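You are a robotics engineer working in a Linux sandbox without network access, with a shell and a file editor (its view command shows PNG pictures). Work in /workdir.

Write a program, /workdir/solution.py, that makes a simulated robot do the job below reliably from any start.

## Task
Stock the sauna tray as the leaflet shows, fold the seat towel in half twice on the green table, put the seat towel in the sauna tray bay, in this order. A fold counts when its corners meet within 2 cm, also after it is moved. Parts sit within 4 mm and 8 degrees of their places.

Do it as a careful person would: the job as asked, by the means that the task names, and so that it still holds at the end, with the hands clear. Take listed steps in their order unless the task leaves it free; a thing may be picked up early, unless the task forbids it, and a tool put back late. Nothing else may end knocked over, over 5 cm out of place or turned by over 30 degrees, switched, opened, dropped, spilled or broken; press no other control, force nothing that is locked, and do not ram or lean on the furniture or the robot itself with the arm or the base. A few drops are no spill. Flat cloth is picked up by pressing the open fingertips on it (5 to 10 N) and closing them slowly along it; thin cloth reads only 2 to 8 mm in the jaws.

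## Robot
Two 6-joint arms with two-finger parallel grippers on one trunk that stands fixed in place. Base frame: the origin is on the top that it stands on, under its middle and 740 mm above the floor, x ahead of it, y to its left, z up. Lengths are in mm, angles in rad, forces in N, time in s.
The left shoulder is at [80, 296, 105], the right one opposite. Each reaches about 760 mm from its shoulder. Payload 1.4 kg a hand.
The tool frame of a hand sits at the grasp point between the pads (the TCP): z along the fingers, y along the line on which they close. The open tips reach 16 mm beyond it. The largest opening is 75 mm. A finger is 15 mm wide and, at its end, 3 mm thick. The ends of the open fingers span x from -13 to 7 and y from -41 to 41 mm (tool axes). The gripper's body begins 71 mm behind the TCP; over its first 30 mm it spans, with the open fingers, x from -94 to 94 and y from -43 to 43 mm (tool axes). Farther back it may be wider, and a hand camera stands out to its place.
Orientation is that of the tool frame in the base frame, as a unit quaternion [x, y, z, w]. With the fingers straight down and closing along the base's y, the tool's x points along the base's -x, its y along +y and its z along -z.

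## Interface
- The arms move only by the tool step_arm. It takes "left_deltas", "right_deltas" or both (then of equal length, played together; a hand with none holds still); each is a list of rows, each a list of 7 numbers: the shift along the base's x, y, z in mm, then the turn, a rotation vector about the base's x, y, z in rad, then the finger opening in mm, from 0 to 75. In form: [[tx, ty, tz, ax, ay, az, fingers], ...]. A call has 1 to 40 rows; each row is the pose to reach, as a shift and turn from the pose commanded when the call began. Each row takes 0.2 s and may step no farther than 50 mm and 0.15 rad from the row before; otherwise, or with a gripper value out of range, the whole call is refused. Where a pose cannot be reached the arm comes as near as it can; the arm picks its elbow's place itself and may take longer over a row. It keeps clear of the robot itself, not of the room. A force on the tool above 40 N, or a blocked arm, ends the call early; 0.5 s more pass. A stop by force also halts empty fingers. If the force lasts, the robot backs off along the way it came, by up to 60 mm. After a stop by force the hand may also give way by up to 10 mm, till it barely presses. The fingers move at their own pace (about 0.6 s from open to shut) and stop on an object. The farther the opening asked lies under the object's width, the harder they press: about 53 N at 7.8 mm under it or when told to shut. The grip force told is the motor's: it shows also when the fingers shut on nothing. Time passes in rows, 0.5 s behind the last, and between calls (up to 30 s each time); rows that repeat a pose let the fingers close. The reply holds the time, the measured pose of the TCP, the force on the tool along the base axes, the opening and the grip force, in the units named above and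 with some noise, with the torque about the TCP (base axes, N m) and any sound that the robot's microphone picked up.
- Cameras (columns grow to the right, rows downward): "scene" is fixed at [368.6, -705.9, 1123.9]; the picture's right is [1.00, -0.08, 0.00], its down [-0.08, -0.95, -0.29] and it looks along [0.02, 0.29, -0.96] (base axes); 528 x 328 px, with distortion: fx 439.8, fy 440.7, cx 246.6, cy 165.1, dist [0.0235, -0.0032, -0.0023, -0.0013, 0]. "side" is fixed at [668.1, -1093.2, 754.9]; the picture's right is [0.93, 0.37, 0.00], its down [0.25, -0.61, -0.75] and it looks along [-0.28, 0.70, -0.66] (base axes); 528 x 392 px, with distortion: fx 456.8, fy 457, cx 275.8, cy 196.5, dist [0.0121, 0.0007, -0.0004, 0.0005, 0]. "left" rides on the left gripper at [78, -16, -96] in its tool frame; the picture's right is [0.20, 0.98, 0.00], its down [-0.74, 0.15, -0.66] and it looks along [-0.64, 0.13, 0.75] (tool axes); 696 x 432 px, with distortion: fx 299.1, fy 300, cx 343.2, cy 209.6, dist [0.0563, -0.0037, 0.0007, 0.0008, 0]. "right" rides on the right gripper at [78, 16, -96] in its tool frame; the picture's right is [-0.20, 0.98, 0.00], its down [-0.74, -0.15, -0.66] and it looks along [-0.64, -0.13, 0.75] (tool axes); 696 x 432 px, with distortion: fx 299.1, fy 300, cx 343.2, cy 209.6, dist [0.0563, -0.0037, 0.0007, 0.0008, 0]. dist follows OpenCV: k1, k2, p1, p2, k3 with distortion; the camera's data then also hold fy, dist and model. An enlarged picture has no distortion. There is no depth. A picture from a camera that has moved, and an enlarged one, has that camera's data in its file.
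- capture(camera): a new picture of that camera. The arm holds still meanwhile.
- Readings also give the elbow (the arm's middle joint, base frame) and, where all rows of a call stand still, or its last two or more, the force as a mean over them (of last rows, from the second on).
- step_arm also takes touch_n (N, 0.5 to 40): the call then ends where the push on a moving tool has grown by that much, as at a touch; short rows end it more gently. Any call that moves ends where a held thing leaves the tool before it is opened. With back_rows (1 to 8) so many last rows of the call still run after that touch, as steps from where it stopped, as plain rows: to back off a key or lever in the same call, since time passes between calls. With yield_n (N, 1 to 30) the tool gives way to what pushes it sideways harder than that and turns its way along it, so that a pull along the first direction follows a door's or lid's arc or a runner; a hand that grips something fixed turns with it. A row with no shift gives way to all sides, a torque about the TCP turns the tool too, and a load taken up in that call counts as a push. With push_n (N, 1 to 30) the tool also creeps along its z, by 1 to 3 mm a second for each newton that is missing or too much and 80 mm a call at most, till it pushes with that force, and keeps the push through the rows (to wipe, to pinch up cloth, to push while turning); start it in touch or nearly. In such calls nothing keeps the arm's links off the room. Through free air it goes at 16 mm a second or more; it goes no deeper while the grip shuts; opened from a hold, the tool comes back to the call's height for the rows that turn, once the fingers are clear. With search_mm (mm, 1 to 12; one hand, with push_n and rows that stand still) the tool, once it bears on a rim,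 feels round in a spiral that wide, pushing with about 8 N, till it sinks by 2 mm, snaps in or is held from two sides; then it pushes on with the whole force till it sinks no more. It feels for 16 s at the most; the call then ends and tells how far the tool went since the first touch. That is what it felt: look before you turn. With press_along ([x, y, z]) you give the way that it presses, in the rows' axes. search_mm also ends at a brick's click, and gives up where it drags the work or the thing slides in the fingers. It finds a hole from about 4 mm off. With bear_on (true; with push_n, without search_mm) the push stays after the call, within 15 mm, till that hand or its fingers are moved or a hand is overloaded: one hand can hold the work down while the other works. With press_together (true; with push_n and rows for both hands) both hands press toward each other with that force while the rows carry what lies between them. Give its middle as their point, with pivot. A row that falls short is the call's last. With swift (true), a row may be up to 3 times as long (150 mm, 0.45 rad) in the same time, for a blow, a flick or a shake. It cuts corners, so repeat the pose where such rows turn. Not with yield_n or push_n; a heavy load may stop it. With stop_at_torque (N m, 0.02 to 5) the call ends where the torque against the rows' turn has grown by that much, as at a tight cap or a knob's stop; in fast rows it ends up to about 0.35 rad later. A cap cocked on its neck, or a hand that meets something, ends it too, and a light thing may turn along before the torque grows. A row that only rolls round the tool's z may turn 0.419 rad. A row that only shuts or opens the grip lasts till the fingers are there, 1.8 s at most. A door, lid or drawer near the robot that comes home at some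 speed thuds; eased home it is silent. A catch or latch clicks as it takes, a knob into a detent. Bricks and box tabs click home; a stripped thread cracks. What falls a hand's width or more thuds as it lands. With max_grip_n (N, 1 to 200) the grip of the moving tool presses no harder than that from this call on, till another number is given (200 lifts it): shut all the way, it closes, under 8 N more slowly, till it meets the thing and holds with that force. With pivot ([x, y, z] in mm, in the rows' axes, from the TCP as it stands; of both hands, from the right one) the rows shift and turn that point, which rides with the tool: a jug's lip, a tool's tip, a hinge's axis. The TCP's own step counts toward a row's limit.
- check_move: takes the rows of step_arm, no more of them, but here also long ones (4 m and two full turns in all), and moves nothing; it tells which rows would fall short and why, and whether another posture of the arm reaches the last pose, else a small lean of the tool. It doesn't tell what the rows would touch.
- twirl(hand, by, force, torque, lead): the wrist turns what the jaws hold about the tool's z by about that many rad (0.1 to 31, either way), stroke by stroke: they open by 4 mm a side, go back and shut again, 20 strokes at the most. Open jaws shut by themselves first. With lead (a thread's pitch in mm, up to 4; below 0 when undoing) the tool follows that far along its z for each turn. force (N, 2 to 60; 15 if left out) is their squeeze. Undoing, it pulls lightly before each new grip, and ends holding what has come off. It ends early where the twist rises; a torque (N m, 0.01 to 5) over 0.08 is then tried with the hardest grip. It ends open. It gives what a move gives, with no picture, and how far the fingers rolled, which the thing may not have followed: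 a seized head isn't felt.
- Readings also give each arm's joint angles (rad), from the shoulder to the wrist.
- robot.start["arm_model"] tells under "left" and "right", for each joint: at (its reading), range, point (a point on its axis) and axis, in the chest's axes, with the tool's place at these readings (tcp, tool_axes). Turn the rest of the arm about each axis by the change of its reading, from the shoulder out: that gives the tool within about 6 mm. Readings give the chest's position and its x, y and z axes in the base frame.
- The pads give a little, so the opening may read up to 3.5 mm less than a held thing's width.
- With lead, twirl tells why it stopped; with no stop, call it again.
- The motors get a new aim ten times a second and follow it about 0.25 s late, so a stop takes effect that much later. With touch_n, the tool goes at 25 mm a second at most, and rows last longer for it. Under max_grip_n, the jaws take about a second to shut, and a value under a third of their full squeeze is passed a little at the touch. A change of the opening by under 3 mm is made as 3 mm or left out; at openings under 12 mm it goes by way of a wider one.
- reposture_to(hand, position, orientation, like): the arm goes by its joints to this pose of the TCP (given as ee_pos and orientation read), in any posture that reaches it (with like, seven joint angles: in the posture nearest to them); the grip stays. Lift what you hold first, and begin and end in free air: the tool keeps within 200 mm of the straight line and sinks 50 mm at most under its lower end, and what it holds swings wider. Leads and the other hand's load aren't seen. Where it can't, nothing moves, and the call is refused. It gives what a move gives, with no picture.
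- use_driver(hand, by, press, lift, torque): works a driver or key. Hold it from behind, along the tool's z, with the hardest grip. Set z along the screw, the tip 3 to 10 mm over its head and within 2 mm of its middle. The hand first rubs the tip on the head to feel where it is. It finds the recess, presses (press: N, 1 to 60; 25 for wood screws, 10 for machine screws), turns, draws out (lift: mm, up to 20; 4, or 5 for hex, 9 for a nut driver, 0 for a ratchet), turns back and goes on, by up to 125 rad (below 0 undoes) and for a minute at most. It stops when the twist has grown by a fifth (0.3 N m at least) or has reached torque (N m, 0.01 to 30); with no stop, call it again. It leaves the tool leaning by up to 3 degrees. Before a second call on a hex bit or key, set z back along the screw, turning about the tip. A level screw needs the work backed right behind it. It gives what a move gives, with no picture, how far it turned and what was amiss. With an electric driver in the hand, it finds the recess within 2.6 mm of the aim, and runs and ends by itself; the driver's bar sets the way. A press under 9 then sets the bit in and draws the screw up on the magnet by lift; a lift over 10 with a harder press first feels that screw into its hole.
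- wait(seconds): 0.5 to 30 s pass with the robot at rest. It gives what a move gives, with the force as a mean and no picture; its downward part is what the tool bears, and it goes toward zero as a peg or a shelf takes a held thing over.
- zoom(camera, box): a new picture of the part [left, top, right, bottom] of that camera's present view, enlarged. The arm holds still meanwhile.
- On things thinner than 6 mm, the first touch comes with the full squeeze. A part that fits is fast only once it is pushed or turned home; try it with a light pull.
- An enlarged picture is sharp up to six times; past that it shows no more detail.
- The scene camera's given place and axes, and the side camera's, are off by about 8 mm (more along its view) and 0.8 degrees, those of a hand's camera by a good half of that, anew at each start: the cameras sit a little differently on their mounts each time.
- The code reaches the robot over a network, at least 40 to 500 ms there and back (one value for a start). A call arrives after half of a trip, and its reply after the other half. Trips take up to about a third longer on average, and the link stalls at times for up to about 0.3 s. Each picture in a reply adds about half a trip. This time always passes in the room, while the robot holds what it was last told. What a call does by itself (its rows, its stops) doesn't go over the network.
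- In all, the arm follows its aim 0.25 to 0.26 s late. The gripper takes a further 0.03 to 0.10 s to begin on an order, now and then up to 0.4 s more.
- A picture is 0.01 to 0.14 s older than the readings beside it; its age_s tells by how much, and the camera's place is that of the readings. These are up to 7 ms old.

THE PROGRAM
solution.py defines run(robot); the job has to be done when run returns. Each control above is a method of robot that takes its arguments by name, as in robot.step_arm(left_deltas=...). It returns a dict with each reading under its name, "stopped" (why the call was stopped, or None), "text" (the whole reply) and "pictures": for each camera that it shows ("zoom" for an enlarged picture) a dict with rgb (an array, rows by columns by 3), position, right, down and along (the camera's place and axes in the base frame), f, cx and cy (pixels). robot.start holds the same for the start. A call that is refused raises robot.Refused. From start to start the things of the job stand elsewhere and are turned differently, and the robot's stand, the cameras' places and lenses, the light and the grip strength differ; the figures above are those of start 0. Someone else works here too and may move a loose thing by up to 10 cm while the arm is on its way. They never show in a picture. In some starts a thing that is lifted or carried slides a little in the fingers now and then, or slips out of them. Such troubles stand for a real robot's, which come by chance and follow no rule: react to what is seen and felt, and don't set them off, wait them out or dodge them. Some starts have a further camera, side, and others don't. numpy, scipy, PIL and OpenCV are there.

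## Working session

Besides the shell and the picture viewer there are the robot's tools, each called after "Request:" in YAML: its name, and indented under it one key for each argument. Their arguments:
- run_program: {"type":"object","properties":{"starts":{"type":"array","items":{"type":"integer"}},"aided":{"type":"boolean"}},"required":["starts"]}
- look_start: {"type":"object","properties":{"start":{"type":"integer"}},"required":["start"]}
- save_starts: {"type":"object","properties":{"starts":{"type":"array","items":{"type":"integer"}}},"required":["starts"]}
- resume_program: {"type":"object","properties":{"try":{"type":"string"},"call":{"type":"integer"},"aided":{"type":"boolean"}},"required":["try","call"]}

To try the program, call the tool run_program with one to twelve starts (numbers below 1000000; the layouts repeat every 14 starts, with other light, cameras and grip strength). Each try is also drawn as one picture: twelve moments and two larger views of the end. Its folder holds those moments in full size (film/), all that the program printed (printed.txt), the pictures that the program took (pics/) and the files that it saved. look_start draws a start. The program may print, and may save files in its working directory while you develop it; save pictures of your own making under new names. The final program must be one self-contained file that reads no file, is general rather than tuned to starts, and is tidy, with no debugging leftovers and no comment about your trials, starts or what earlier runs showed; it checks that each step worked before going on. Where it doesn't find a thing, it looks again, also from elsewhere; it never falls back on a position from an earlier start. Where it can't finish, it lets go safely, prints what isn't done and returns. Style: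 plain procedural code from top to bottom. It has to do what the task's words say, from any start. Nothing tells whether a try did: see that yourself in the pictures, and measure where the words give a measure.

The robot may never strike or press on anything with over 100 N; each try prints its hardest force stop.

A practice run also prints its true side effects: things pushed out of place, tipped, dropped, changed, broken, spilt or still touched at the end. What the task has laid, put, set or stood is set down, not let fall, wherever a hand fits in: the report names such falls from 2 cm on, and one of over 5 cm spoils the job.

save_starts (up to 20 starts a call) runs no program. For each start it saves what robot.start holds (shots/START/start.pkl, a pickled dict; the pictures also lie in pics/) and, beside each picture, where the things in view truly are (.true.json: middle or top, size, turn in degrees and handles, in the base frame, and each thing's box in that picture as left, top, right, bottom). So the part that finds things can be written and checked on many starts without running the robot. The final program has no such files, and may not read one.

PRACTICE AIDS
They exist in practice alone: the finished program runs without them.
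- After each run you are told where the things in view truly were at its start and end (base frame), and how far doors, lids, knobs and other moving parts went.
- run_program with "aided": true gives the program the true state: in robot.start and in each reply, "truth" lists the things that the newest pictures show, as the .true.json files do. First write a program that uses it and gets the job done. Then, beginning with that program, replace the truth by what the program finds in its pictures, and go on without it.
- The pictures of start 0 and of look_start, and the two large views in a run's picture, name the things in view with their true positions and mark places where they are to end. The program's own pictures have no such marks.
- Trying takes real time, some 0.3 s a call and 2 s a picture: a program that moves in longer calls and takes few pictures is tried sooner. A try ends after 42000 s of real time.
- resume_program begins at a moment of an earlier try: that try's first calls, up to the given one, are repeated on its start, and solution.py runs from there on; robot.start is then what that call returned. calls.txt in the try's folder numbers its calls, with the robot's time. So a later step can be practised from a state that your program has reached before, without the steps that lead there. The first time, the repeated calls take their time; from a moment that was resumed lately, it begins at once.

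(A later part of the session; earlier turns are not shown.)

```bash
cd /workdir && cat dev/src/10_geometry.py dev/src/15_body.py dev/src/20_things.py dev/src/40_arms.py
```

```text
"""Stock the sauna tray, fold the seat towel in half twice and lay it in the tray's bay.

Lengths are in mm, angles in rad. A pose is a 4 x 4 matrix; most helpers also take stacks of them.
"""
from contextlib import suppress
from types import SimpleNamespace

import cv2
import numpy as np
from numpy.linalg import inv, norm
from scipy.optimize import least_squares
from scipy.spatial.transform import Rotation


# ---------------------------------------------------------------- poses

def turn(axis, angle):
    """A rotation about x, y or z (axis 0, 1 or 2)."""
    angle = np.asarray(angle, float)
    i, j = (axis + 1) % 3, (axis + 2) % 3
    T = np.zeros(angle.shape + (4, 4))
    T[..., axis, axis] = T[..., 3, 3] = 1
    T[..., i, i] = T[..., j, j] = np.cos(angle)
    T[..., j, i] = np.sin(angle)
    T[..., i, j] = -np.sin(angle)
    return T


def shift(x, y, z):
    point = np.stack(np.broadcast_arrays(x, y, z), -1)
    T = np.tile(np.eye(4), point.shape[:-1] + (1, 1))
    T[..., :3, 3] = point
    return T


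def to_pose(vector):
    """The pose for a shift and a rotation vector."""
    vector = np.asarray(vector, float)
    T = shift(vector[..., 0], vector[..., 1], vector[..., 2])
    T[..., :3, :3] = Rotation.from_rotvec(vector[..., 3:].reshape(-1, 3)).as_matrix().reshape(T[..., :3, :3].shape)
    return T


def to_vector(T):
    rotation = Rotation.from_matrix(T[..., :3, :3].reshape(-1, 3, 3)).as_rotvec()
    return np.concatenate([T[..., :3, 3], rotation.reshape(T.shape[:-2] + (3,))], -1)


def apply(T, points):
    return points @ np.swapaxes(T[..., :3, :3], -1, -2) + T[..., None, :3, 3]


def unit(vector):
    return vector / np.maximum(norm(vector, axis=-1, keepdims=True), 1e-9)


def heading(vector):
    return np.arctan2(vector[..., 1], vector[..., 0])


def grid(*axes):
    """Every combination of the given values, one in a row."""
    return np.stack(np.meshgrid(*axes, indexing="ij"), -1).reshape(-1, len(axes)).astype(float)


def blend(start, end, steps):
    """Poses on the straight line from start to end, both included."""
    share = np.linspace(0, 1, steps + 1)[:, None]
    poses = to_pose(share * to_vector(inv(start) @ end))
    return start @ poses


# ---------------------------------------------------------------- the arms

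SIDE = {"left": -1.0, "right": 1.0}
OTHER = {"left": "right", "right": "left"}
JOINT_LOW = np.array([-2.583, -1.536, 0.5, -1.536, 0.1, -2.059])
JOINT_HIGH = np.array([3.019, 2.059, 3.054, 1.536, 3.04, 2.059])
UPPER_ARM, FOREARM, WRIST_DROP, TOOL_OFFSET = 264.0, (245.0, 60.0), 74.0, (44.0, 166.3)
DOWN = turn(1, np.pi)


def arm_foot(hand):
    return np.array([60.0, -300.0 * SIDE[hand], 105.0])


def links(hand, q):
    """The poses of upper arm, forearm, wrist and tool for the joint angles q."""
    side = SIDE[hand]
    upper = shift(*arm_foot(hand)) @ turn(2, side * q[..., 0]) @ shift(20, 0, 0) @ turn(1, q[..., 1])
    fore = upper @ shift(0, 0, UPPER_ARM) @ turn(1, q[..., 2] - np.pi / 2)
    wrist = fore @ shift(FOREARM[0], 0, FOREARM[1]) @ turn(1, q[..., 3] - np.pi / 2)
    tool = wrist @ shift(0, 0, -WRIST_DROP) @ turn(0, side * (np.pi / 2 - q[..., 4])) @ turn(2, -side * q[..., 5])
    return upper, fore, wrist, tool @ shift(-TOOL_OFFSET[0], 0, -TOOL_OFFSET[1]) @ DOWN


def inverse_kinematics(hand, T):
    """The elbow-up joint angles for a tool pose; NaN where it is out of reach."""
    side = SIDE[hand]
    wrist = T[..., :3, :] @ np.array([-TOOL_OFFSET[0], 0, -TOOL_OFFSET[1], 1]) - arm_foot(hand)
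    yaw = heading(wrist)
    M = turn(2, -yaw) @ T @ DOWN
    pitch = np.arctan2(M[..., 0, 2], M[..., 2, 2])
    sway = np.arcsin(np.clip(M[..., 1, 2], -1, 1))
    roll = np.arctan2(M[..., 1, 0], M[..., 1, 1])
    out = norm(wrist[..., :2], axis=-1) - 20 + WRIST_DROP * np.sin(pitch)
    up = wrist[..., 2] + WRIST_DROP * np.cos(pitch)
    fore = norm(FOREARM)
    cosine = (out ** 2 + up ** 2 - UPPER_ARM ** 2 - fore ** 2) / (2 * UPPER_ARM * fore)
    bend = np.arccos(np.where(abs(cosine) < 1, cosine, np.nan))
    shoulder = np.arctan2(out, up) - np.arctan2(fore * np.sin(bend), UPPER_ARM + fore * np.cos(bend))
    elbow = bend + np.arctan2(FOREARM[1], FOREARM[0])
    return np.stack([side * yaw, shoulder, elbow, pitch - shoulder - elbow + np.pi,
                     np.pi / 2 + side * sway, -side * roll], -1)


def joint_room(q, count=6):
    """How far the first so many joints stay from their limits."""
    return np.nan_to_num(np.minimum(q - JOINT_LOW, JOINT_HIGH - q)[..., :count].min(-1), nan=-1.0)


def tool_at(point, yaw, tilt, roll=0.0):
    """Fingers down at a point, tipped forward by tilt towards the heading yaw, then rolled."""
    point = np.asarray(point, float)
    place = shift(point[..., 0], point[..., 1], point[..., 2])
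    return place @ turn(2, yaw) @ turn(1, -np.asarray(tilt)) @ turn(2, roll) @ DOWN


def spheres(start, end, count):
    """Rows of centre and radius along a line."""
    return np.linspace(start, end, count, dtype=float)


def moved(T, balls):
    centres = apply(T, balls[:, :3])
    return np.concatenate([centres, np.broadcast_to(balls[:, 3:], centres.shape[:-1] + (1,))], -1)


def hand_spheres(hand, opening):
    """The convex pieces of a hand in its tool frame, each as rows of centre and radius."""
    slices = [(14, -8, 2, 3), (4, -16, 3, 3), (-8, -27, 5, 4), (-22, -39, 7, 4), (-38, -56, 10, 4), (-55, -82, 13, 4)]
    finger = [spheres((7 - r, opening / 2 + r, z, r), (back + r, opening / 2 + r, z, r), n) for z, back, r, n in slices]
    fingers = [np.vstack(rows) * [1, side, 1, 1] for side in (-1, 1) for rows in (finger[:4], finger[3:])]
    rail = np.c_[grid(np.linspace(-82, -7, 4), np.linspace(-31, 31, 4), [-82]), np.full(16, 15)]
    motor = np.vstack([spheres((-44, 0, -112, 32), (-44, 0, -170, 38), 4), spheres((-80, -14, -108, 17), (-80, 14, -108, 17), 2)])
    camera = np.array([[86, 17 * SIDE[hand], -110, 20.0]])
    return fingers + [rail, motor, camera, spheres((-10, 0, -125, 8), (75, 14 * SIDE[hand], -122, 8), 7)]


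# Upper arm, forearm and wrist in their own frames, and the foot that they stand on.
LINK_SPHERES = [np.vstack([[0, 0, 0, 54], np.c_[grid([0], [-14, 14], np.linspace(38, UPPER_ARM, 7)), np.full(14, 33)]]),
                np.vstack([spheres((0, 0, 0, 45), (60, 0, 60, 42), 3), spheres((100, 0, 60, 38), (245, 0, 60, 40), 5)]),
                np.vstack([spheres((0, 0, 0, 40), (65, 0, -WRIST_DROP, 40), 4), [[25, 0, -WRIST_DROP, 38]]])]
FOOT_SPHERES = spheres((0, 0, -75, 55), (0, 0, 0, 55), 3)


# ---------------------------------------------------------------- the things

# Colours relative to the table's green: log(red / green), log(blue / green), log(brightness).
COLOURS = {
    "table": (0.0, 0.0, 0.0),
    "brown glass": (0.5, -0.14, -0.5),
    "black": (0.27, 0.17, -0.65),
    "white": (0.14, 0.23, 0.6),
    "label": (0.17, 0.13, 0.45),
    "blue": (-0.29, 0.67, 0.1),
    "green": (-0.31, -0.33, -0.2),
    "yellow": (0.32, -0.84, 0.17),
    "orange": (0.5, -0.74, -0.16),
    "brown cap": (0.59, -0.23, -0.25),
    "soap": (0.32, 0.09, -0.72),
    "wood": (0.26, -0.04, 0.48),
    "bristle": (0.2, 0.03, 0.22),
    "pink": (0.82, 0.42, 0.33),
    "stone": (0.16, 0.19, 0.14),
    "insert": (0.35, 0.1, -0.38),
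    "tray": (0.49, -0.16, 0.05),
    "paper": (0.15, 0.22, 0.7),
    "wall": (0.82, 0.09, -0.3),
}
ROUGH = {"stone": True, "bristle": True, "wood": False}
GREY = np.array([0.15, 0.22], np.float32)
COLOUR_INDEX = {name: i for i, name in enumerate(COLOURS)}


def rounded_box(size, radius):
    """Vertices of an upright box with rounded edges."""
    size = np.array(size, float)
    directions = unit(grid([0, 0.5, 1], [0, 0.5, 1], [0, 0.5, 1])[1:])
    corner = size / 2 - radius + radius * directions
    return np.vstack([corner * sign for sign in grid([-1, 1], [-1, 1], [-1, 1])]) + [0, 0, size[2] / 2]


def rings(profile, count=48):
    """Vertices of a solid of revolution, from its (radius, height) pairs."""
    angle = np.arange(count) * 2 * np.pi / count
    return np.vstack([np.c_[r * np.cos(angle), r * np.sin(angle), np.full(count, z)] for r, z in profile])


def box_skin(size, paint, step):
    """Rows of point, normal, area and colour that cover an upright box."""
    rows = []
    for axis in range(3):
        counts = [1 if i == axis else max(2, round(size[i] / step)) for i in range(3)]
        face = grid(*[(np.arange(n) + 0.5) / n - 0.5 for n in counts]) * size + [0, 0, size[2] / 2]
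        area = np.prod(size) / size[axis] / len(face)
        for normal in (np.eye(3)[axis], -np.eye(3)[axis]):
            rows += [[*p, *normal, area, COLOUR_INDEX[paint(*p)]] for p in face + normal * size[axis] / 2]
    return np.array(rows)


def box_thing(size, radius, paint, step, **more):
    return SimpleNamespace(size=np.array(size, float), round=False, pieces=[rounded_box(size, radius)], edges=None,
                           skin=box_skin(size, paint, step), **more)


def box_part(size, radius, paint, pocket, turns):
    """A box-shaped part; turns are the headings in its pocket that look the same."""
    return box_thing(size, radius, paint, 7, pocket=pocket, turns=np.array(turns))


def bottle_part(width, height, body, cap, pocket):
    r, neck, shoulder, label = width / 2, height - 16.0, height - 28.0, (height - 72.0, height - 42.0)
    bands = [(0, 0, r, 0, body), (r, 0, r, label[0], body), (r, label[0], r, label[1], "label"),
             (r, label[1], r, shoulder, body), (r, shoulder, 10, neck, body),
             (10, neck, 10, height, cap), (10, height, 0, height, cap)]
    rows = []
    for r0, z0, r1, z1, colour in bands:
        length = np.hypot(r1 - r0, z1 - z0)
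        count = int(np.ceil(length / 10))
        for share, angle in grid((np.arange(count) + 0.5) / count, np.arange(10) * np.pi / 5):
            radius, out = r0 + share * (r1 - r0), np.array([np.cos(angle), np.sin(angle)])
            rows.append([*radius * out, z0 + share * (z1 - z0), *out * (z1 - z0) / length, (r0 - r1) / length,
                         radius * np.pi / 5 * length / count, COLOUR_INDEX[colour]])
    pieces = [rings([(r - 1, 0), (r, 1), (r, shoulder), (10, neck)]), rings([(10, neck), (10, height)])]
    return SimpleNamespace(size=np.array([width, width, height], float), round=True, pieces=pieces, edges=None,
                           skin=np.array(rows), pocket=pocket, turns=np.arange(24) * np.pi / 12)


def timer_paint(x, y, z):
    if y > -8.9 or abs(x) > 5 or not 42 < z < 123:
        return "wood"
    return "pink" if z < 77 else "white"


# The parts in the order of the leaflet's steps, each with its pocket in the tray's frame.
PARTS = {
    "pumice stone": box_part((42, 20, 75), 5, lambda x, y, z: "stone", (-95.6, -87), (0, np.pi)),
    "nail brush": box_part((34, 24, 85), 2, lambda x, y, z: "wood" if y > 0 else "bristle", (-32.3, -87), (0,)),
    "soap": box_part((50, 24, 70), 4, lambda x, y, z: "soap", (92.3, -87), (0, np.pi)),
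    "sand timer": box_part((30, 18, 130), 2, timer_paint, (26, -87), (0,)),
    "tar bottle": bottle_part(38, 113, "brown glass", "black", (98.5, -147)),
    "birch bottle": bottle_part(29, 98, "green", "yellow", (33, -147)),
    "honey bottle": bottle_part(41, 80, "orange", "brown cap", (-30.3, -147)),
    "lotion bottle": bottle_part(34, 103, "white", "blue", (-96.5, -147)),
}
PARTS["nail brush"].pieces = [rounded_box((34, 12, 85), 3) + [0, 6, 0], rounded_box((29.5, 12, 81), 1) + [0, -6, 2]]

# The tray's frame: origin under its middle, y from the pockets towards the bay.
TRAY_SIZE, TRAY_FLOOR, BAY_SIZE, BAY_MIDDLE = (270.0, 360.0, 30.0), 5.0, (256.0, 235.0), (0.0, 55.5)


def edge_line(start, end, step):
    """Rows of point and direction along a straight edge."""
    start, end = np.array(start, float), np.array(end, float)
    count = max(2, int(norm(end - start) / step))
    share = (np.arange(count)[:, None] + 0.5) / count
    return np.c_[start + share * (end - start), np.tile(unit(end - start), (count, 1))]


def edge_frame(x, y, z, width, depth, step):
    corners = np.array([[-1, -1, 0], [1, -1, 0], [1, 1, 0], [-1, 1, 0]]) * [width / 2, depth / 2, 0] + [x, y, z]
    return np.vstack([edge_line(corners[i - 1], corners[i], step) for i in range(4)])


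def tray_edges():
    """The tray's rim and the mouths of its pockets, which are 2 mm wider than their parts."""
    width, depth, top = TRAY_SIZE
    rows = [edge_frame(0, 0, top, width, depth, 8), edge_frame(*BAY_MIDDLE, top, *BAY_SIZE, 8)]
    for part in PARTS.values():
        if part.round:
            mouth = rings([(part.size[0] / 2 + 1, 0)], 28)
            rows.append(np.c_[mouth + [*part.pocket, top], np.cross([0, 0, 1], unit(mouth))])
        else:
            rows.append(edge_frame(*part.pocket, top, *part.size[:2] + 2, 4))
    return np.vstack(rows)


TRAY = box_thing(TRAY_SIZE, 0, lambda x, y, z: "insert" if y < -62 else "tray", 25)
TRAY.edges = tray_edges()
LEAFLET, LEAFLET_LEAN = box_thing((420, 2, 297), 0, lambda x, y, z: "paper", 35), -0.47


# ---------------------------------------------------------------- the real arms and their cameras

class Trouble(Exception):
    """A step did not work."""


# An arm's errors: offsets of its six joints, a shift of its foot, and shift and turn of its camera on the mount.
ERROR_SPREAD = np.r_[[0.012] * 3, [0.04] * 3, [4] * 3, 4, 4, 7, [0.008] * 3]
MID_POSTURE = np.array([-0.2, 0.07, 1.73, 1.34, 1.57, -0.2])


def foot_shift(hand, errors):
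    """The foot's shift, reckoned so that the joints' offsets leave the tool in place in the middle of its reach."""
    drift = links(hand, MID_POSTURE + errors[:6])[3] - links(hand, MID_POSTURE)[3]
    return shift(*errors[6:9] - drift[:3, 3])


def true_links(job, hand, q):
    errors = job.arms[hand].errors
    return foot_shift(hand, errors) @ np.array(links(hand, q + errors[:6]))


def joints_for(job, hand, T):
    """The joint readings at which the tool truly has this pose."""
    errors = job.arms[hand].errors
    return inverse_kinematics(hand, inv(foot_shift(hand, errors)) @ T) - errors[:6]


def joints_now(job, hand):
    return np.delete(job.reading[hand + "_joint angles"], 2)


def tool_now(job, hand):
    return true_links(job, hand, joints_now(job, hand))[3]


def mount(job, hand):
    return job.arms[hand].mount @ to_pose(job.arms[hand].errors[9:])


def gap(job, hand):
    return job.reading[hand + "_finger_gap"]


def holding(job):
    """Whether the right hand's opening still fits the part that it took."""
    return job.load is not None and job.load.width - 6 < gap(job, "right") < job.load.width + 3


def body_now(job, hand):
    """The convex pieces of an arm as it stands."""
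    *arm, tool = true_links(job, hand, joints_now(job, hand))
    pieces = [moved(T, balls) for T, balls in zip(arm, LINK_SPHERES)] + [moved(shift(*arm_foot(hand)), FOOT_SPHERES)]
    return [moved(tool, balls) for balls in hand_spheres(hand, gap(job, hand))] + pieces


def play(job, paths, openings=None, **options):
    """Run paths of joint readings, one row for each posture. Gives why they were stopped, if they were."""
    count = len(next(iter(paths.values())))
    for first in range(0, count, 20):
        rows = {}
        for hand, path in paths.items():
            start, poses = links(hand, joints_now(job, hand))[3], links(hand, path[first:first + 20])[3]
            fingers = np.broadcast_to((openings or {}).get(hand, job.arms[hand].opening), count)[first:first + 20]
            rows[hand] = np.c_[poses[:, :3, 3] - start[:3, 3], to_vector(poses @ inv(start))[:, 3:], fingers]
            job.arms[hand].opening = fingers[-1]
        lead = int(max(max(norm(row[0, :3]) / 48, norm(row[0, 3:6]) / 0.14) for row in rows.values()))
        ramp = np.c_[np.outer(np.arange(1, lead + 1) / (lead + 1), np.ones(6)), np.ones(lead)]
        deltas = {hand + "_deltas": np.vstack([ramp * row[0], row]).tolist() for hand, row in rows.items()}
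        job.reading = job.robot.step_arm(**deltas, **options)
        if job.load and not holding(job):
            raise Trouble(f"the {job.load.name} slipped in the fingers")
        if job.reading["stopped"]:
            return job.reading["stopped"]
    return None


def paced(paths, step):
    """The paths in as many even rows as it takes for no tool to go faster than step in a row."""
    length = 0
    for hand, path in paths.items():
        poses = links(hand, path)[3]
        moves = to_vector(inv(poses[:-1]) @ poses[1:])
        turns = np.maximum(norm(moves[:, 3:], axis=1), 0.7 * abs(np.diff(path, axis=0)).max(1))
        length = np.maximum(length, np.maximum(norm(moves[:, :3], axis=1), 320 * turns) + 1e-6)
    along = np.r_[0, np.cumsum(length)]
    at = np.linspace(0, along[-1], int(along[-1] / step) + 2)[1:]
    return {hand: np.stack([np.interp(at, along, joint) for joint in path.T], 1) for hand, path in paths.items()}


def reachable(job, hand, poses):
    """The joint path through these tool poses."""
    path = joints_for(job, hand, poses)
    if np.maximum(joint_room(path), joint_room(path + [0, 0, 0.2, 0, 0, 0])).min() < -0.02:
        raise Trouble(f"the {hand} hand can't reach along its way")
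    return path


def straight(job, hand, *goals):
    """The joint path that takes the tool along straight lines through these poses."""
    corners = [tool_now(job, hand), *goals]
    return reachable(job, hand, np.vstack([blend(a, b, 12) for a, b in zip(corners, corners[1:])]))


def follow(job, paths, step=30, openings=None):
    """Go along joint paths on which nothing should be met."""
    stopped = play(job, paced(paths, step), openings)
    if stopped:
        raise Trouble(f"the arm {stopped.split(';')[0]}")
    for hand, path in paths.items():
        if norm((true_links(job, hand, path[-1])[3] - tool_now(job, hand))[:3, 3]) > 30:
            raise Trouble(f"the {hand} arm fell short of its goal")


def settle(job, hand, goal, tolerance=0.8, tries=4):
    """Make up for the joints' friction till the tool stands at the goal."""
    for _ in range(tries):
        error = to_vector(inv(goal) @ tool_now(job, hand))
        if max(norm(error[:3]), 80 * norm(error[3:])) < tolerance:
            break
        follow(job, {hand: straight(job, hand, goal)}, 15)


def set_fingers(job, hand, openings, **options):
    openings = np.atleast_1d(openings)
    return play(job, {hand: np.tile(joints_now(job, hand), (len(openings), 1))}, {hand: openings}, **options)


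def look(job, camera, points=None):
    """A view from a camera, enlarged on the points if there are any, with its true pose and the robot masked out."""
    if points is None:
        view = make_view(job.robot.capture(camera=camera)["pictures"][camera])
    else:
        whole = job.cameras[camera]
        whole.pose = job.scene_pose if camera == "scene" else tool_now(job, camera) @ mount(job, camera)
        pixels = np.clip(project(whole, points), 0, whole.size)
        half = whole.size / 2 * np.clip((np.ptp(pixels, axis=0) / whole.size).max(), 1 / 6, 1)
        middle = np.clip((pixels.min(0) + pixels.max(0)) / 2, half, whole.size - half)
        box = np.clip(np.r_[middle - half, middle + half], 0, np.tile(whole.size, 2)).tolist()
        view = make_view(job.robot.zoom(camera=camera, box=box)["pictures"]["zoom"])
    view.pose = job.scene_pose if camera == "scene" else tool_now(job, camera) @ mount(job, camera)
    if points is not None:
        view.scale = view.lens[0, 0] / norm(np.mean(points, 0) - view.pose[:3, 3])
    directions = unit(grid(*[(-1, 0, 1)] * 3))
    for hand in SIDE:
        pieces = body_now(job, hand)
        for balls in pieces[:5] if hand == camera else pieces:
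            margin = 1.5 if hand == camera else 10
            hide(view, (balls[:, None, :3] + (balls[:, None, 3:] + margin) * directions).reshape(-1, 3))
    return view
```

```bash
cd /workdir && cat dev/src/50_planning.py dev/src/99_run.py; echo ------; cat dev/hooks.py; echo -----; cat dev/xlib.py; echo -----; cat dev/x3.py; echo ----; cat dev/x4lib.py; echo ----; cat dev/x4.py; echo; cat dev/build.sh dev/cm.py
```

```text
# ---------------------------------------------------------------- keeping clear

def solid(pose, size, radius=0.0):
    """A box with rounded upright edges that stands on the pose."""
    return SimpleNamespace(inverse=inv(pose @ shift(0, 0, size[2] / 2)).astype(np.float32),
                           half=np.float32(size) / 2, radius=np.float32(radius))


def part_solid(name, pose):
    part = PARTS[name]
    return solid(pose, part.size, part.size[0] / 2 if part.round else 2)


def pocket_pose(job, name):
    return job.tray @ shift(*PARTS[name].pocket, TRAY_FLOOR)


def tray_solids(job):
    """The block with the pockets and the three walls of the bay."""
    width, depth, top = TRAY_SIZE
    wall, block = (width - BAY_SIZE[0]) / 2, depth / 2 + BAY_MIDDLE[1] - BAY_SIZE[1] / 2
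    boxes = [(0, (block - depth) / 2, width, block), (0, (depth - wall) / 2, width, wall),
             ((width - wall) / 2, 0, wall, depth), ((wall - width) / 2, 0, wall, depth)]
    return [solid(job.tray @ shift(x, y, 0), (*size, top)) for x, y, *size in boxes]


def ground(job, points):
    """The height of table, bay or pocket block under the points."""
    flat = (points[..., :2] - job.tray[:2, 3]) @ job.tray[:2, :2]
    in_bay = (abs(flat - BAY_MIDDLE) < np.array(BAY_SIZE) / 2).all(-1)
    return np.where(in_bay, TRAY_FLOOR, TRAY_SIZE[2] * (abs(flat) < np.array(TRAY_SIZE[:2]) / 2).all(-1))


def solids_but(job, *names):
    """The room, the tray, the towel and the parts, without the named ones. A lost part may be in its pocket."""
    lying = [name for name in PARTS if not job.load or name != job.load.name]
    things = {name: part_solid(name, job.poses.get(name, pocket_pose(job, name))) for name in lying}
    things.update(job.fixtures, towel=job.towel)
    return [thing for name, thing in things.items() if thing and name not in names] + tray_solids(job)


def distance(balls, solids):
    """How far each set of spheres stays from the solids."""
    centres = balls[..., :3].reshape(-1, 3).astype(np.float32)
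    nearest = np.full(len(centres), 200, np.float32)
    for thing in solids:
        x, y, z = abs(thing.inverse[:3, :3] @ centres.T + thing.inverse[:3, 3:]) - thing.half[:, None]
        x, y = x + thing.radius, y + thing.radius
        flat = np.sqrt(np.maximum(x, 0) ** 2 + np.maximum(y, 0) ** 2) + np.minimum(np.maximum(x, y), 0) - thing.radius
        outside = np.sqrt(np.maximum(flat, 0) ** 2 + np.maximum(z, 0) ** 2)
        nearest = np.minimum(nearest, outside + np.minimum(np.maximum(flat, z), 0))
    return (nearest.reshape(balls.shape[:-1]) - balls[..., 3]).min(-1)


def apart(balls, others):
    """How far each set of spheres stays from another."""
    a, b = balls[..., :3], others[..., :3]
    squares = (a ** 2).sum(-1)[..., None] + (b ** 2).sum(-1)[..., None, :] - 2 * a @ np.swapaxes(b, -1, -2)
    return (np.sqrt(np.maximum(squares, 0)) - balls[..., 3:] - others[..., None, :, 3]).min((-1, -2))


def own_clearance(job, hand, q, opening, solids, load=None):
    """How far the arm and its load (spheres in the tool's frame) stay from solids and itself; and all its spheres."""
    upper, fore, wrist, tool = true_links(job, hand, np.nan_to_num(q))
    fingers = moved(tool, np.vstack(hand_spheres(hand, opening) + ([] if load is None else [load])))
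    base = moved(upper, LINK_SPHERES[0])
    arm = np.concatenate([fingers, moved(fore, LINK_SPHERES[1]), moved(wrist, LINK_SPHERES[2])], -2)
    return np.min([distance(arm, solids), 2 * distance(base[..., 1:, :], solids),
                   apart(fingers, base[..., LINK_SPHERES[0][:, 2] < 180, :]) - 2,
                   apart(fingers, moved(shift(*arm_foot(hand)), FOOT_SPHERES)) + 3,
                   400 * joint_room(q)], 0), np.concatenate([arm, base], -2)


def clearance(job, hand, q, opening, solids, load=None):
    """How far the arm and its load stay from everything, in each posture."""
    room, whole = own_clearance(job, hand, q, opening, solids, load)
    floor = np.minimum(ground(job, whole[..., 0, :]), TRAY_FLOOR)
    other = np.vstack(body_now(job, OTHER[hand])[4:])[::2]
    return np.min([room, (whole[..., 2] - whole[..., 3]).min(-1) + 6 - floor, apart(whole[..., ::3, :], other) - 15], 0)


def stations(path):
    """Postures along a joint path, closer together near its ends, and about how far the tool has gone at each."""
    along = 350 * np.r_[0, np.cumsum(norm(np.diff(path, axis=0) * [1, 1, 1, 0.7, 0.7, 0.4], axis=1))] + np.linspace(0, 1, len(path))
    near = np.minimum([0, 4, 10, 19, 32], along[-1] * np.arange(5) / 26)
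    at = np.r_[near, np.linspace(near[-1], along[-1] - near[-1], 22)[1:-1], along[-1] - near[::-1]]
    return np.c_[np.stack([np.interp(at, along, joint) for joint in path.T], 1), at]


def route(job, hand, start, goal, opening, solids, load=None):
    """A joint path that bends round whatever stands between two postures."""
    share = np.linspace(0, 1, 41)
    line = start + np.sin(share[:, None] * np.pi / 2) ** 2 * (goal - start)
    bends = np.sin(np.pi * np.outer(share, [1, 2, 3]))
    ends = clearance(job, hand, line[[0, -1]], opening, solids, load)
    if ends[1] < -3:
        raise Trouble(f"no room for the {hand} arm at its goal")
    rng, best = np.random.default_rng(0), np.zeros((3, 6))
    for attempt, spread in enumerate([0, 0.06, 0.12, 0.08, 0.04, 0.03] + [0.3, 0.15, 0.08, 0.04] * 5):
        weights = best * rng.uniform(0.7, 1, (50 if spread else 1, 1, 1))
        weights += spread * rng.normal(size=weights.shape) * [[1], [0.5], [0.3]]
        weights[0] = best
        paths = np.array([stations(path) for path in line + bends @ weights])
        paths, gone = paths[..., :6], paths[..., 6]
        wanted = np.minimum(np.minimum(ends[0] + 0.25 * gone, ends[1] + 0.25 * (gone[:, -1:] - gone)), 28)
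        room = clearance(job, hand, paths, opening, solids, load)
        lack = np.maximum(wanted - room, 0) + 3 * np.maximum(np.minimum(wanted, 8) - room, 0)
        tool = true_links(job, hand, paths)[3][..., :3, 3]
        risk = np.maximum(tool[..., 2] - 320, 0) / 10 + (0 if load is None else np.maximum(40 - on_table(job, tool), 0) / 5)
        i = ((lack ** 2 + risk ** 2).sum(1) + 300 * (weights ** 2).sum((1, 2))).argmin()
        best, enough = weights[i], 25 if attempt == 0 else 6 if attempt == 25 else 16
        if (attempt == 0 or attempt % 4 == 1 < attempt) and (room[i] > np.minimum(wanted[i] - 4, enough)).all():
            if clearance(job, hand, paced({hand: paths[i]}, 8)[hand], opening, solids, load).min() > min(*ends, 8) - 2.5:
                return paths[i]
    raise Trouble(f"no free way for the {hand} arm")


def travel(job, hand, goal, opening=None, load=None):
    """Take the arm to a posture; an opening is made on the way."""
    wide = max(gap(job, hand), opening or 0)
    path = route(job, hand, joints_now(job, hand), goal, wide, solids_but(job), load)
    follow(job, {hand: path}, 33, None if opening is None else {hand: opening})


def outlook(cameras, points):
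    """How well hand cameras see the points: all of them past the shut fingers, and from steeply above."""
    x, y, z = np.moveaxis(apply(inv(cameras), points), -1, 0)
    free = np.minimum.reduce([1.05 * z - abs(x), y + 0.66 * z, np.maximum(abs(x) - 0.12 * z, 0) - 0.1 * z - y])
    seen = np.minimum(free / 60, 0.3)
    return seen.mean(1) + seen.min(1) + unit(cameras[:, None, :3, 3] - points)[..., 2].mean(1)


def viewpoints(job, hand, point, near, far, spread=None):
    """Postures in which the hand is well clear and its camera sees a point past the fingers.

    With points that are spread round it, only those that overlook them well are given, the best first.
    """
    low, high, count = [-0.7, -0.6, -1.1, near, -0.3, -0.5], [0.7, 1.0, 1.1, far, 0.3, -0.2], 2500
    if spread is not None:
        low, high, count = [-0.7, -0.6, -1.9, near, -0.65, -0.45], [0.7, 1.2, 1.9, far, 0.65, -0.1], 20000
    yaw, tilt, roll, reach, column, row = np.random.default_rng(1).uniform(low, high, (count, 6)).T
    tools = tool_at(np.zeros((count, 3)), heading(point - arm_foot(hand)) + yaw, tilt, roll)
    sight_line = reach[:, None] * unit(np.c_[column, row, np.ones(count)])
    tools[:, :3, 3] = point - apply(tools @ mount(job, hand), sight_line[:, None])[:, 0]
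    q = joints_for(job, hand, tools)
    usable = (joint_room(q) > 0.1) & (q[:, 1] > -0.6) & (tools[:, 2, 3] > 140)
    q = q[usable]
    if spread is not None:
        q = q[np.argsort(-outlook(tools[usable] @ mount(job, hand), spread))[:600]]
    room = clearance(job, hand, q, 75, solids_but(job))
    q = q[room > np.clip(room.max(initial=0) - 8, 10, 35)]
    if not len(q):
        raise Trouble(f"the {hand} camera can't get a view")
    return q


def nearest(postures, q):
    return postures[abs(postures - q).max(1).argmin()]


# ---------------------------------------------------------------- the job

def prepare(job):
    """Clear the scene camera's view, find everything, and learn the right arm's errors."""
    if tool_now(job, "right")[1, 3] > -450:
        rise(job, "right")
    follow(job, {"right": np.array([joints_now(job, "right"), PARKED["right"]])})
    survey(job)
    shift_world(job, calibrate(job) @ inv(job.tray))


def run(robot):
    job = begin(robot)
    prepare(job)
    for name in PARTS:
        stock(job, name)
------


# ================= dev hooks
import pickle as _pk, time as _tm, traceback as _tb, functools as _ft
_NAMES={'pumice stone':'pumice stone','nail brush':'nail brush','soap':'tar soap bar','sand timer':'sauna sand timer','tar bottle':'tar shampoo bottle','birch bottle':'birch scent bottle','honey bottle':'sauna honey bottle','lotion bottle':'lotion bottle'}
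_D=SimpleNamespace(calls=[],events=[],truth={},fresh={},job=None,t=0,lines=[],states={})
def _f(x,n=1): return ' '.join(('%%.%df'%n)%v for v in np.ravel(x))
def _log(*a):
    s='%d t%.0f '%(len(_D.calls),_D.t)+' '.join(map(str,a)); _D.lines.append(s)
class _Robot:
    def __init__(s,robot): s.robot=robot; s.start=robot.start; s.Refused=robot.Refused
    def __getattr__(s,name):
        def call(**kw):
            r=getattr(s.robot,name)(**kw)
            keep={k:v for k,v in r.items() if k!='pictures'}
            keep['pictures']={c:{k:v for k,v in p.items() if k!='rgb'} for c,p in (r.get('pictures') or {}).items()}
            _D.calls.append((name,kw,keep)); _D.t=r.get('t',_D.t)
            if r.get('truth') is not None and r.get('pictures'):
                _D.fresh={t['name']:t for t in r['truth']}; _D.truth.update(_D.fresh)
            if name=='step_arm':
                opts={k:v for k,v in kw.items() if 'deltas' not in k and k!='press_along'}
                for h in SIDE:
                    if h+'_deltas' in kw:
                        _log('  step',h[0],len(kw[h+'_deltas']),'d',_f(kw[h+'_deltas'][-1][:3]),'at',_f(r[h+'_ee_pos'],0),'F',_f(r[h+'_force'],0),'gap',r[h+'_finger_gap'],r[h+'_grasp_force'],opts or '',(r['stopped'] or '')[:90])
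            return r
        return call
def _name(thing): return 'tray' if thing is TRAY else 'leaflet' if thing is LEAFLET else [n for n,p in PARTS.items() if p is thing][0]
def _wrap(name,after=None,before=None):
    f=globals()[name]
    def g(*a,**k):
        if before: before(*a,**k)
        r=f(*a,**k)
        if after: after(r,*a,**k)
        return r
    globals()[name]=g
def _after_look(v,job,camera,points=None): v.call=len(_D.calls); v.camera=camera; _D.events.append(('look',v.call,camera,v.pose.copy(),v.scale,np.packbits(v.hidden)))
def _after_locate(r,view,thing,expected,doubt):
    n=_name(thing); t=_D.fresh.get(_NAMES.get(n,'sauna tray' if n=='tray' else '')); err=''
    if t: err='err '+_f(middle_of(thing,r.pose)-t['centre'])
    d=to_vector(inv(expected)@r.pose)
    _D.events.append(('locate',view.call,n,expected,doubt,r,np.packbits(view.hidden),view.floor))
    _log('  locate',view.call,view.camera,n,'col %.2f share %.2f'%(r.colour,r.share),'moved',_f(d[:3]),'|',_f(np.degrees(d[3:])),err)
_wrap('look',_after_look); _wrap('locate',_after_locate)
_wrap('fit_edges',lambda r,view,thing,*a: setattr(_D,'share',r[2]))
def _after_fit(r,job,hand,s,spread): _log(' fit','share %.2f'%_D.share,hand,r[1],len(s),_f(np.degrees(job.arms[hand].errors[:6])),'|',_f(job.arms[hand].errors[6:12]),'tray',_f(r[0][:2,3]))
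_wrap('fit_arm',_after_fit)
def _after_plan(p,job,name):
    G=p.grasp; _log('PLAN',p.name,'pocket' if p.pocket else 'relay','%.0f t%d h%d w%d'%(p.score,np.degrees(np.arctan2(-G[2,0],-G[2,2])),G[2,3],p.width))
_wrap('plan_step',_after_plan)
def _after_tray(r,job):
    _D.events.append(('tray',len(_D.calls),r)); name=job.load and job.load.name
    if name: _log(' tray',_f((r-job.tray)[:3,3]),'foot',_f((inv(r@shift(*PARTS[name].pocket,30))@load_pose(job))[:3,3]),'tilt',_f(np.degrees(to_vector(inv(r)@load_pose(job))[3:])))
_wrap('see_tray',_after_tray)
def _before_held(job,*a,**k): _D.held=job.load.held.copy()
def _after_held(view,job,*a,**k):
    view=SimpleNamespace(call=len(_D.calls))
    name=job.load.name; pose=load_pose(job); t=_D.fresh.get(_NAMES[name]); d=to_vector(job.load.held@inv(_D.held))
    _D.events.append(('locate',view.call,name,tool_now(job,'right')@_D.held,None,SimpleNamespace(pose=pose)))
    _log('  held',view.call,name,'moved',_f(d[:3]),'|',_f(np.degrees(d[3:])),'err',_f(middle_of(PARTS[name],pose)-t['centre']) if t else '')
_wrap('see_load',_after_held,_before_held)
_D.tip=None
def _before_tip(job,seat,side): _D.tip=job.tray@seat; _D.trace=[]; _D.held0=job.load.held.copy()
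def _after_tip(r,job,seat,side):
    _log('TIP',job.load.name,_f(side[:2]),'depth %.1f'%r,'dz %.1f'%((load_pose(job)-tool_now(job,'right')@_D.held0)[2,3]),'|'.join(_D.trace[-4:])); _D.tip=None
_wrap('tip_in',_after_tip,_before_tip)
def _after_play(r,job,*a,**k):
    if _D.tip is not None and job.load: _D.trace.append(_f((inv(_D.tip)@load_pose(job))[:3,3]*[1,1,-1]+[0,0,25],0)+' F%.0f'%job.reading['right_force'][2]+('*' if r else ''))
_wrap('play',_after_play)
_wrap('seat_merits',lambda r,job,view,name:_log('seated',name,_f(r,2)))
_print=print
def print(*a): _log('SAY',*a); _print(*a)
def _snap(label):
    def f(job,*a,**k):
        _log(label.upper(),*[x for x in a if isinstance(x,str)])
        _D.states[len(_D.calls),label]=_pk.dumps({k:v for k,v in vars(job).items() if k not in('robot','cameras','reading')})
    return f
for _n in ('survey','calibrate','stock','look_over','take','set_down','insert','let_go','find_parts','recover'): _wrap(_n,before=_snap(_n))
_wrap('match_arms',lambda r,job,s:_log('match',r,_f(np.degrees(job.arms['left'].errors[:6])),'|',_f(job.arms['left'].errors[6:12])))
def _towel():
    t=_D.fresh.get('seat towel')
    return 'TRUE '+' | '.join(_f(c,0) for c in t['own_corners'])+' open %s'%t.get('lies_open') if t and 'own_corners' in t else ''
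def _after_outline(edge,job,hand,*a):
    _D.events.append(('outline',len(_D.calls),edge)); _log(' outline',hand,len(edge),_towel())
_wrap('towel_outline',_after_outline)
def _after_corner(c,edge,*a):
    _D.events.append(('corner',len(_D.calls),c)); t=_D.fresh.get('seat towel'); err=''
    if t and 'own_corners' in t:
        d=c.point-np.array(t['own_corners']); i=norm(d,axis=1).argmin(); err='true#%d err %s'%(i,_f(d[i]))
    _log(' corner',_f(c.point[:2],0),'square' if c.square else 'BLUNT','%.0f'%np.degrees(np.arccos(c.edges[0]@c.edges[1])),'runs',c.runs,err)
_wrap('farthest',_after_corner); _wrap('tips_of',lambda r,e:[_after_corner(c,e) for c in r[:6]])
def _peek(job,label='',at=(290,-20,0),size=330):
    look(job,'scene',grid([at[0]-size,at[0]+size],[at[1]-size,at[1]+size],[0])); _log('PEEK',label,_towel())
for _n in ('pinch','release','take_tip','place_frames','spread','stretch','lay_out','let_down','first_fold','second_fold','inspect_fold','carry'):
    if _n in globals(): _wrap(_n,before=_snap(_n))
_wrap('pinch',lambda r,job,p:_log('PINCHED',p.hand,gap(job,p.hand),_f((tool_now(job,p.hand)-p.poses[-1])[:3,3]),'yaw %.0f'%np.degrees(heading(p.poses[-1][:3,1])-np.pi/2),'lean %.0f'%np.degrees(np.arccos(min(1,-p.poses[-1][2,2])))))
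_wrap('begin',lambda job,robot: setattr(_D,'job',job))
def _resume(robot,folder,n):
    rec=_pk.load(open('/workdir/runs/'+folder+'/rec.pkl','rb'))
    key=[k for k in rec['states'] if k[0]<=n][-1]
    job=SimpleNamespace(**_pk.loads(rec['states'][key])); job.robot=robot; _D.job=job
    _D.calls+=[('old',{},{'pictures':{}})]*n; _D.states[n,'resume']=rec['states'][key]
    job.fixtures.update(trunk=solid(np.eye(4),(110,110,110),55),mast=solid(np.eye(4),(60,60,2000),30))
    job.cameras={c:make_view(robot.capture(camera=c)['pictures'][c]) for c in ('scene','left','right')}
    job.reading=robot.wait(seconds=0.5)
    for h in SIDE: job.arms[h].opening=0 if job.reading[h+'_grasp_force']>10 else min(75,job.reading[h+'_finger_gap'])
    return job
_run0=run
def run(robot):
    t0=_tm.process_time()
    try: globals().get("_main",_run0)(_Robot(robot))
    except Exception:
        _log('CRASH',' < '.join(l.strip().replace('File "solution.py", line ','') for l in _tb.format_exc().split('\n')[::-1] if l and (', line' in l or l[0]!=' ') and ' in g' not in l)); _print(_tb.format_exc().strip().split('\n')[-1])
    _log('END cpu %.0f'%(_tm.process_time()-t0),len(_D.job.stocked)); _print(_D.lines[-1])
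    open('log.txt','w').write('\n'.join(_D.lines)+'\n')
    _pk.dump({'start':{k:v for k,v in robot.start.items() if k!='pictures'},'calls':_D.calls,'events':_D.events,'states':_D.states},open('rec.pkl','wb'))
-----


def _zoom(job,hand): look(job,hand,tool_now(job,hand)[:3,3]+grid([-55,55],[-55,55],[-25,10]))
def _grips(job,*a):
    for h in SIDE:
        if holds_cloth(job,h):
            _zoom(job,h); C=np.array(_D.fresh['seat towel']['own_corners']); c=apply(inv(tool_now(job,h)),C); i=np.where(norm(c,axis=1)<60)[0]
            _log('GRIP',h,i,' | '.join(_f(x,0) for x in c[i]),'tcp',_f(tool_now(job,h)[:3,3]),_towel())
_wrap('let_down',before=_grips)
def _side(job,at,size):
    pass
def _report(job,label):
    C=np.array(_D.fresh['seat towel']['own_corners']); c=(C-C.mean(0))@job.bench[:3,:3]; c[:,2]=C[:,2]
    _log('STACK',label,' | '.join(_f(x,0) for x in c[np.argsort(c[:,2])]),'max %.0f'%norm(c[:,None,:2]-c[:,:2],axis=2).max()); _print(_D.lines[-1])
-----
def _main(robot):
    job=_resume(robot,'035_start2',370); job.towel=None
    place_frames(job); job.towel_places=grid([180,480],[-260,100],[0])
    job.towel=solid(shift(330,-100,0)@turn(2,0.3),(260,340,20),20)
    feel_table(job,'left',places_round((200,70),120,20)); _log('LEFT',_f(job.arms['left'].errors[6:9]),_f(tool_now(job,'left')[:3,3])); job.towel=None
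    corners=spread(job)
    first_fold(job,corners)
    near,far,sides=inspect_fold(job,2,0); _log('SIDES',_f(sides)); _report(job,'fold1')
    _snap('fold1done')(job)
    second_fold(job,near,far)
    near,far,sides=inspect_fold(job,4,0); _log('SIDES',_f(sides)); _report(job,'fold2')
    _peek(job,at=(390,-100,0),size=130)
    _snap('fold2done')(job)
    carry(job,far['right'])
    park(job,'right')
    _peek(job,at=(540,-460,0),size=180); _report(job,'bay')
    _snap('end')(job)
_wrap('move_edge',lambda r,job,g,*a,**k:_peek(job,at=(300,-100,0) if len(g)>1 else (500,-350,50),size=230) if len(g)==1 else 0)
----
def _c(job,h,label,pic=True):
    look(job,h,apply(tool_now(job,h),grid([-35,35],[-55,55],[-10,25]))); C=np.array(_D.fresh['seat towel']['own_corners']); T=tool_now(job,h)
    c=apply(inv(_D.frame),C); i=[k for k in _D.ids]
    _log('C',h,label,'gap',gap(job,h),'F',_f(job.reading[h+'_force'],0),'corners',' | '.join(_f(c[k],0) for k in i),'tips',_f(apply(inv(_D.frame)@T,np.array([[0,-gap(job,h)/2,16],[0,gap(job,h)/2,16.]])),0))
def _truth(job):
    look(job,'scene',grid([100,500],[-300,100],[0])); return np.array(_D.fresh['seat towel']['own_corners'])
def _trial(job,h,ids,way,lateral,yaw,depth,opening,dz,cap,layers,force=7,iron=False,tilt=0,staged=False,lift=60):
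    """way: heading of the closing direction (inward); lateral: offset to its left; inner finger at depth."""
    C=_truth(job); _D.ids=ids; _D.frame=shift(*C[ids[0]][:2],0)@turn(2,way); inward=_D.frame[:3,0]
    press=dict(PRESS,push_n=force)
    pins=tool_at(apply(_D.frame,np.array([[depth,lateral,2.4*layers+7*np.sin(tilt)]]))[0],yaw,tilt); side=np.sign(pins[:3,1]@inward)
    op=np.r_[np.linspace(opening,13+2*layers,10),2*layers]; sway=np.minimum(dz/op,cap)
    poses=pins@turn(0,-side*sway)@shift(0,-side*op/2,-16)
    travel(job,h,joints_for(job,h,shift(0,0,55)@poses[0]),opening)
    press_down(job,h,shift(0,0,2.5*layers)@poses[0],opening); _c(job,h,'down')
    for a,b in ((0,3),(3,6),(6,9)) if staged else ((0,9),):
        play(job,{h:reachable(job,h,poses[a:b+1]@inv(poses[a])@tool_now(job,h))},{h:op[a:b+1]},**press); _c(job,h,'close')
    play(job,{h:reachable(job,h,poses[[10,10,10]]@inv(poses[9])@tool_now(job,h))},{h:[0,0,0]}); _c(job,h,'shut')
    T=tool_now(job,h)
    glide(job,{h:[shift(*inward*lift/3+[0,0,lift])@T]},12); _c(job,h,'up')
    glide(job,{h:[shift(*-5*inward+[0,0,30])@T,shift(*-5*inward+[0,0,3*layers+5])@T]},8)
    if iron:
        for rows in (6,3): set_fingers(job,h,[0]*rows,**press)
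        play(job,{h:reachable(job,h,poses[::-1]@inv(poses[-1])@tool_now(job,h))},{h:op[::-1]},**press); _c(job,h,'ironed')
        glide(job,{h:[shift(0,0,60)@tool_now(job,h)]},12)
    else: let_down(job,{h:inward})
    _c(job,h,'released')
----
def _main(robot):
    job=_resume(robot,'049_start2',433)
    b=-0.39
    _trial(job,'right',[0,3],b+np.pi/2,-25,b+2.98,45,65,4.8,0.16,2,staged=True)
    _trial(job,'right',[1,2],b+np.pi/2,25,b+0.1,62,54,0,0,2,iron=True,staged=True)

#!/bin/sh
# build.sh [extra files]: sources + hooks + extras -> solution.py
cd /workdir; cat dev/src/*.py dev/hooks.py "$@" > solution.py; python -c "import ast;ast.parse(open('solution.py').read())"
exec(open('/workdir/dev/load.py').read())
R=Replay(sys.argv[1])
L=[l for l in open(R.folder+'/log.txt') if ' C ' in l or 'CRASH' in l]; print(''.join(l[:170] for l in L))
ims=[];ns=[int(l.split()[0]) for l in L if ' C ' in l]
for n in ns:
    v=R.view(n); im=bgr(v); dots(im,project(v,np.array(R.truth(n)['seat towel']['own_corners'])),r=4); ims.append(im)
mont(ims,4,400,'/workdir/tmp/m.png',list(map(str,ns)))
```

```bash
cd /workdir && grep -h "STACK\|GRIP\|PINCHED" runs/04[679]_start2/log.txt | cut -c1-200; grep -h "TRUE" runs/047_start2/log.txt | awk '$1>=485 && $1<=495' | cut -c1-200
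```

```text
392 t790 PINCHED left 2.4 0.7 3.2 4.4 yaw -124 lean 8
402 t808 PINCHED right 2.4 -1.9 3.4 -0.0 yaw -61 lean 8
420 t840 GRIP left [0 3] 10 -26 19 | 5 2 8 tcp 148.7 -130.3 27.1 TRUE 125 -131 3 | 435 -260 6 | 437 -237 21 | 151 -126 19 open 0.52
421 t840 GRIP right [1 2] -17 -25 20 | -15 0 9 tcp 422.1 -235.7 29.6 TRUE 125 -131 3 | 435 -260 6 | 437 -237 21 | 151 -126 19 open 0.52
431 t870 STACK fold1 -172 -14 3 | 164 7 6 | 163 14 14 | -154 -7 18 max 337
442 t889 PINCHED left 3.2 3.4 -1.3 6.2 yaw -163 lean 12
452 t913 PINCHED right 3.8 -2.2 2.6 4.4 yaw -218 lean 31
464 t936 GRIP left []  tcp 460.2 -77.5 36.1 TRUE 426 -221 40 | 428 -260 6 | 431 -254 13 | 412 -223 48 open 0.27
465 t936 GRIP right [0 2 3] -24 4 15 | -23 -32 38 | -16 1 1 tcp 397.7 -220.5 40.8 TRUE 426 -221 40 | 428 -260 6 | 431 -254 13 | 412 -223 48 open 0.27
472 t957 STACK fold2 7 -8 6 | 8 -1 12 | -6 -4 15 | -8 12 22 max 25
400 t805 PINCHED left 2.4 0.3 2.2 5.7 yaw -124 lean 8
409 t822 PINCHED right 1.6 -1.7 4.4 0.3 yaw -61 lean 8
423 t851 GRIP left [0 3] 9 -24 22 | 3 3 12 tcp 137.0 -119.5 29.6 TRUE 116 -121 3 | 426 -253 3 | 429 -219 14 | 141 -118 18 open 0.52
424 t851 GRIP right [1 2] -18 -25 21 | -14 10 15 tcp 412.8 -228.5 27.7 TRUE 116 -121 3 | 426 -253 3 | 429 -219 14 | 141 -118 18 open 0.52
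434 t881 STACK fold1 -173 -13 3 | 164 3 3 | 163 16 9 | -154 -6 17 max 337
447 t914 PINCHED right 4.1 2.9 -0.6 4.4 yaw -213 lean 12
456 t932 PINCHED left 2.7 2.3 -3.4 5.9 yaw -163 lean 13
466 t948 PINCHED left 3.0 2.6 -0.9 6.4 yaw -163 lean 13
475 t963 PINCHED left 3.8 4.1 -0.9 6.3 yaw -163 lean 13
482 t987 GRIP left []  tcp 460.0 -84.2 34.7 TRUE 417 -226 39 | 424 -252 3 | 428 -244 10 | 397 -220 43 open 0.26
483 t987 GRIP right [0 1 2 3] -22 -0 7 | -24 -30 41 | -27 -20 37 | -4 -0 -5 tcp 395.7 -218.1 37.3 TRUE 417 -226 39 | 424 -252 3 | 428 -244 10 | 397 -220 43 open 0.26
490 t1007 STACK fold2 7 -1 3 | 9 8 9 | -13 -9 9 | -2 3 22 max 28
501 t1028 PINCHED right 7.6 -2.3 0.8 6.0 yaw 29 lean 20
515 t1063 GRIP right [0 2 3] -5 1 -11 | -11 -1 4 | 16 -2 -3 tcp 449.5 -447.1 39.1 TRUE 451 -448 51 | 561 -336 24 | 449 -459 40 | 447 -431 36 open 0.3
520 t1074 STACK bay -20 -28 9 | -19 -54 10 | -21 -37 22 | 59 119 24 max 189
399 t804 PINCHED left 4.1 0.3 4.1 0.7 yaw -124 lean 5
408 t821 PINCHED right 2.4 -6.0 2.5 -2.9 yaw -61 lean 5
422 t850 GRIP left [0 3] 9 -19 27 | 4 3 3 tcp 146.0 -112.4 33.3 TRUE 129 -114 4 | 440 -240 6 | 439 -221 33 | 148 -108 30 open 0.52
423 t850 GRIP right [1 2] -17 -21 27 | -13 -1 1 tcp 426.3 -218.0 34.4 TRUE 129 -114 4 | 440 -240 6 | 439 -221 33 | 148 -108 30 open 0.52
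433 t879 STACK fold1 -168 -8 3 | 167 10 3 | 164 9 9 | -163 -11 19 max 336
445 t906 PINCHED right 3.5 6.2 -0.6 2.1 yaw -211 lean 9
454 t923 PINCHED left 4.3 2.0 -1.8 -0.7 yaw -161 lean 15
461 t945 GRIP left []  tcp 472.2 -74.2 41.6 TRUE 323 -67 31 | 439 -241 3 | 435 -241 9 | 420 -213 58 open 0.27
462 t945 GRIP right [1 2 3] -14 -32 42 | -13 -31 35 | -11 2 -13 tcp 414.8 -210.9 41.3 TRUE 323 -67 31 | 439 -241 3 | 435 -241 9 | 420 -213 58 open 0.27
469 t965 STACK fold2 45 -26 3 | 41 -27 8 | 48 -29 13 | -134 82 31 max 213
479 t984 PINCHED right 6.2 -2.5 0.3 -4.8 yaw 19 lean 18
488 t999 PINCHED right 7.8 -2.6 -0.5 -5.3 yaw 19 lean 18
502 t1034 GRIP right [1 2 3] -4 -2 11 | -0 -1 3 | -7 -1 -8 tcp 458.2 -444.6 40.3 TRUE 643 -441 27 | 456 -452 32 | 457 -446 38 | 457 -448 51 open 0.26
507 t1045 STACK bay -54 -20 9 | -56 -25 14 | 151 79 27 | -42 -34 28 max 231
488 t999  outline right 372 TRUE 418 -244 22 | 425 -251 3 | 430 -244 9 | 403 -250 9 open 0.27
491 t1007 PEEK  TRUE 418 -244 22 | 425 -251 3 | 430 -244 9 | 403 -250 9 open 0.27
494 t1015  outline right 558 TRUE 418 -244 22 | 425 -251 3 | 430 -244 9 | 403 -250 9 open 0.27
```

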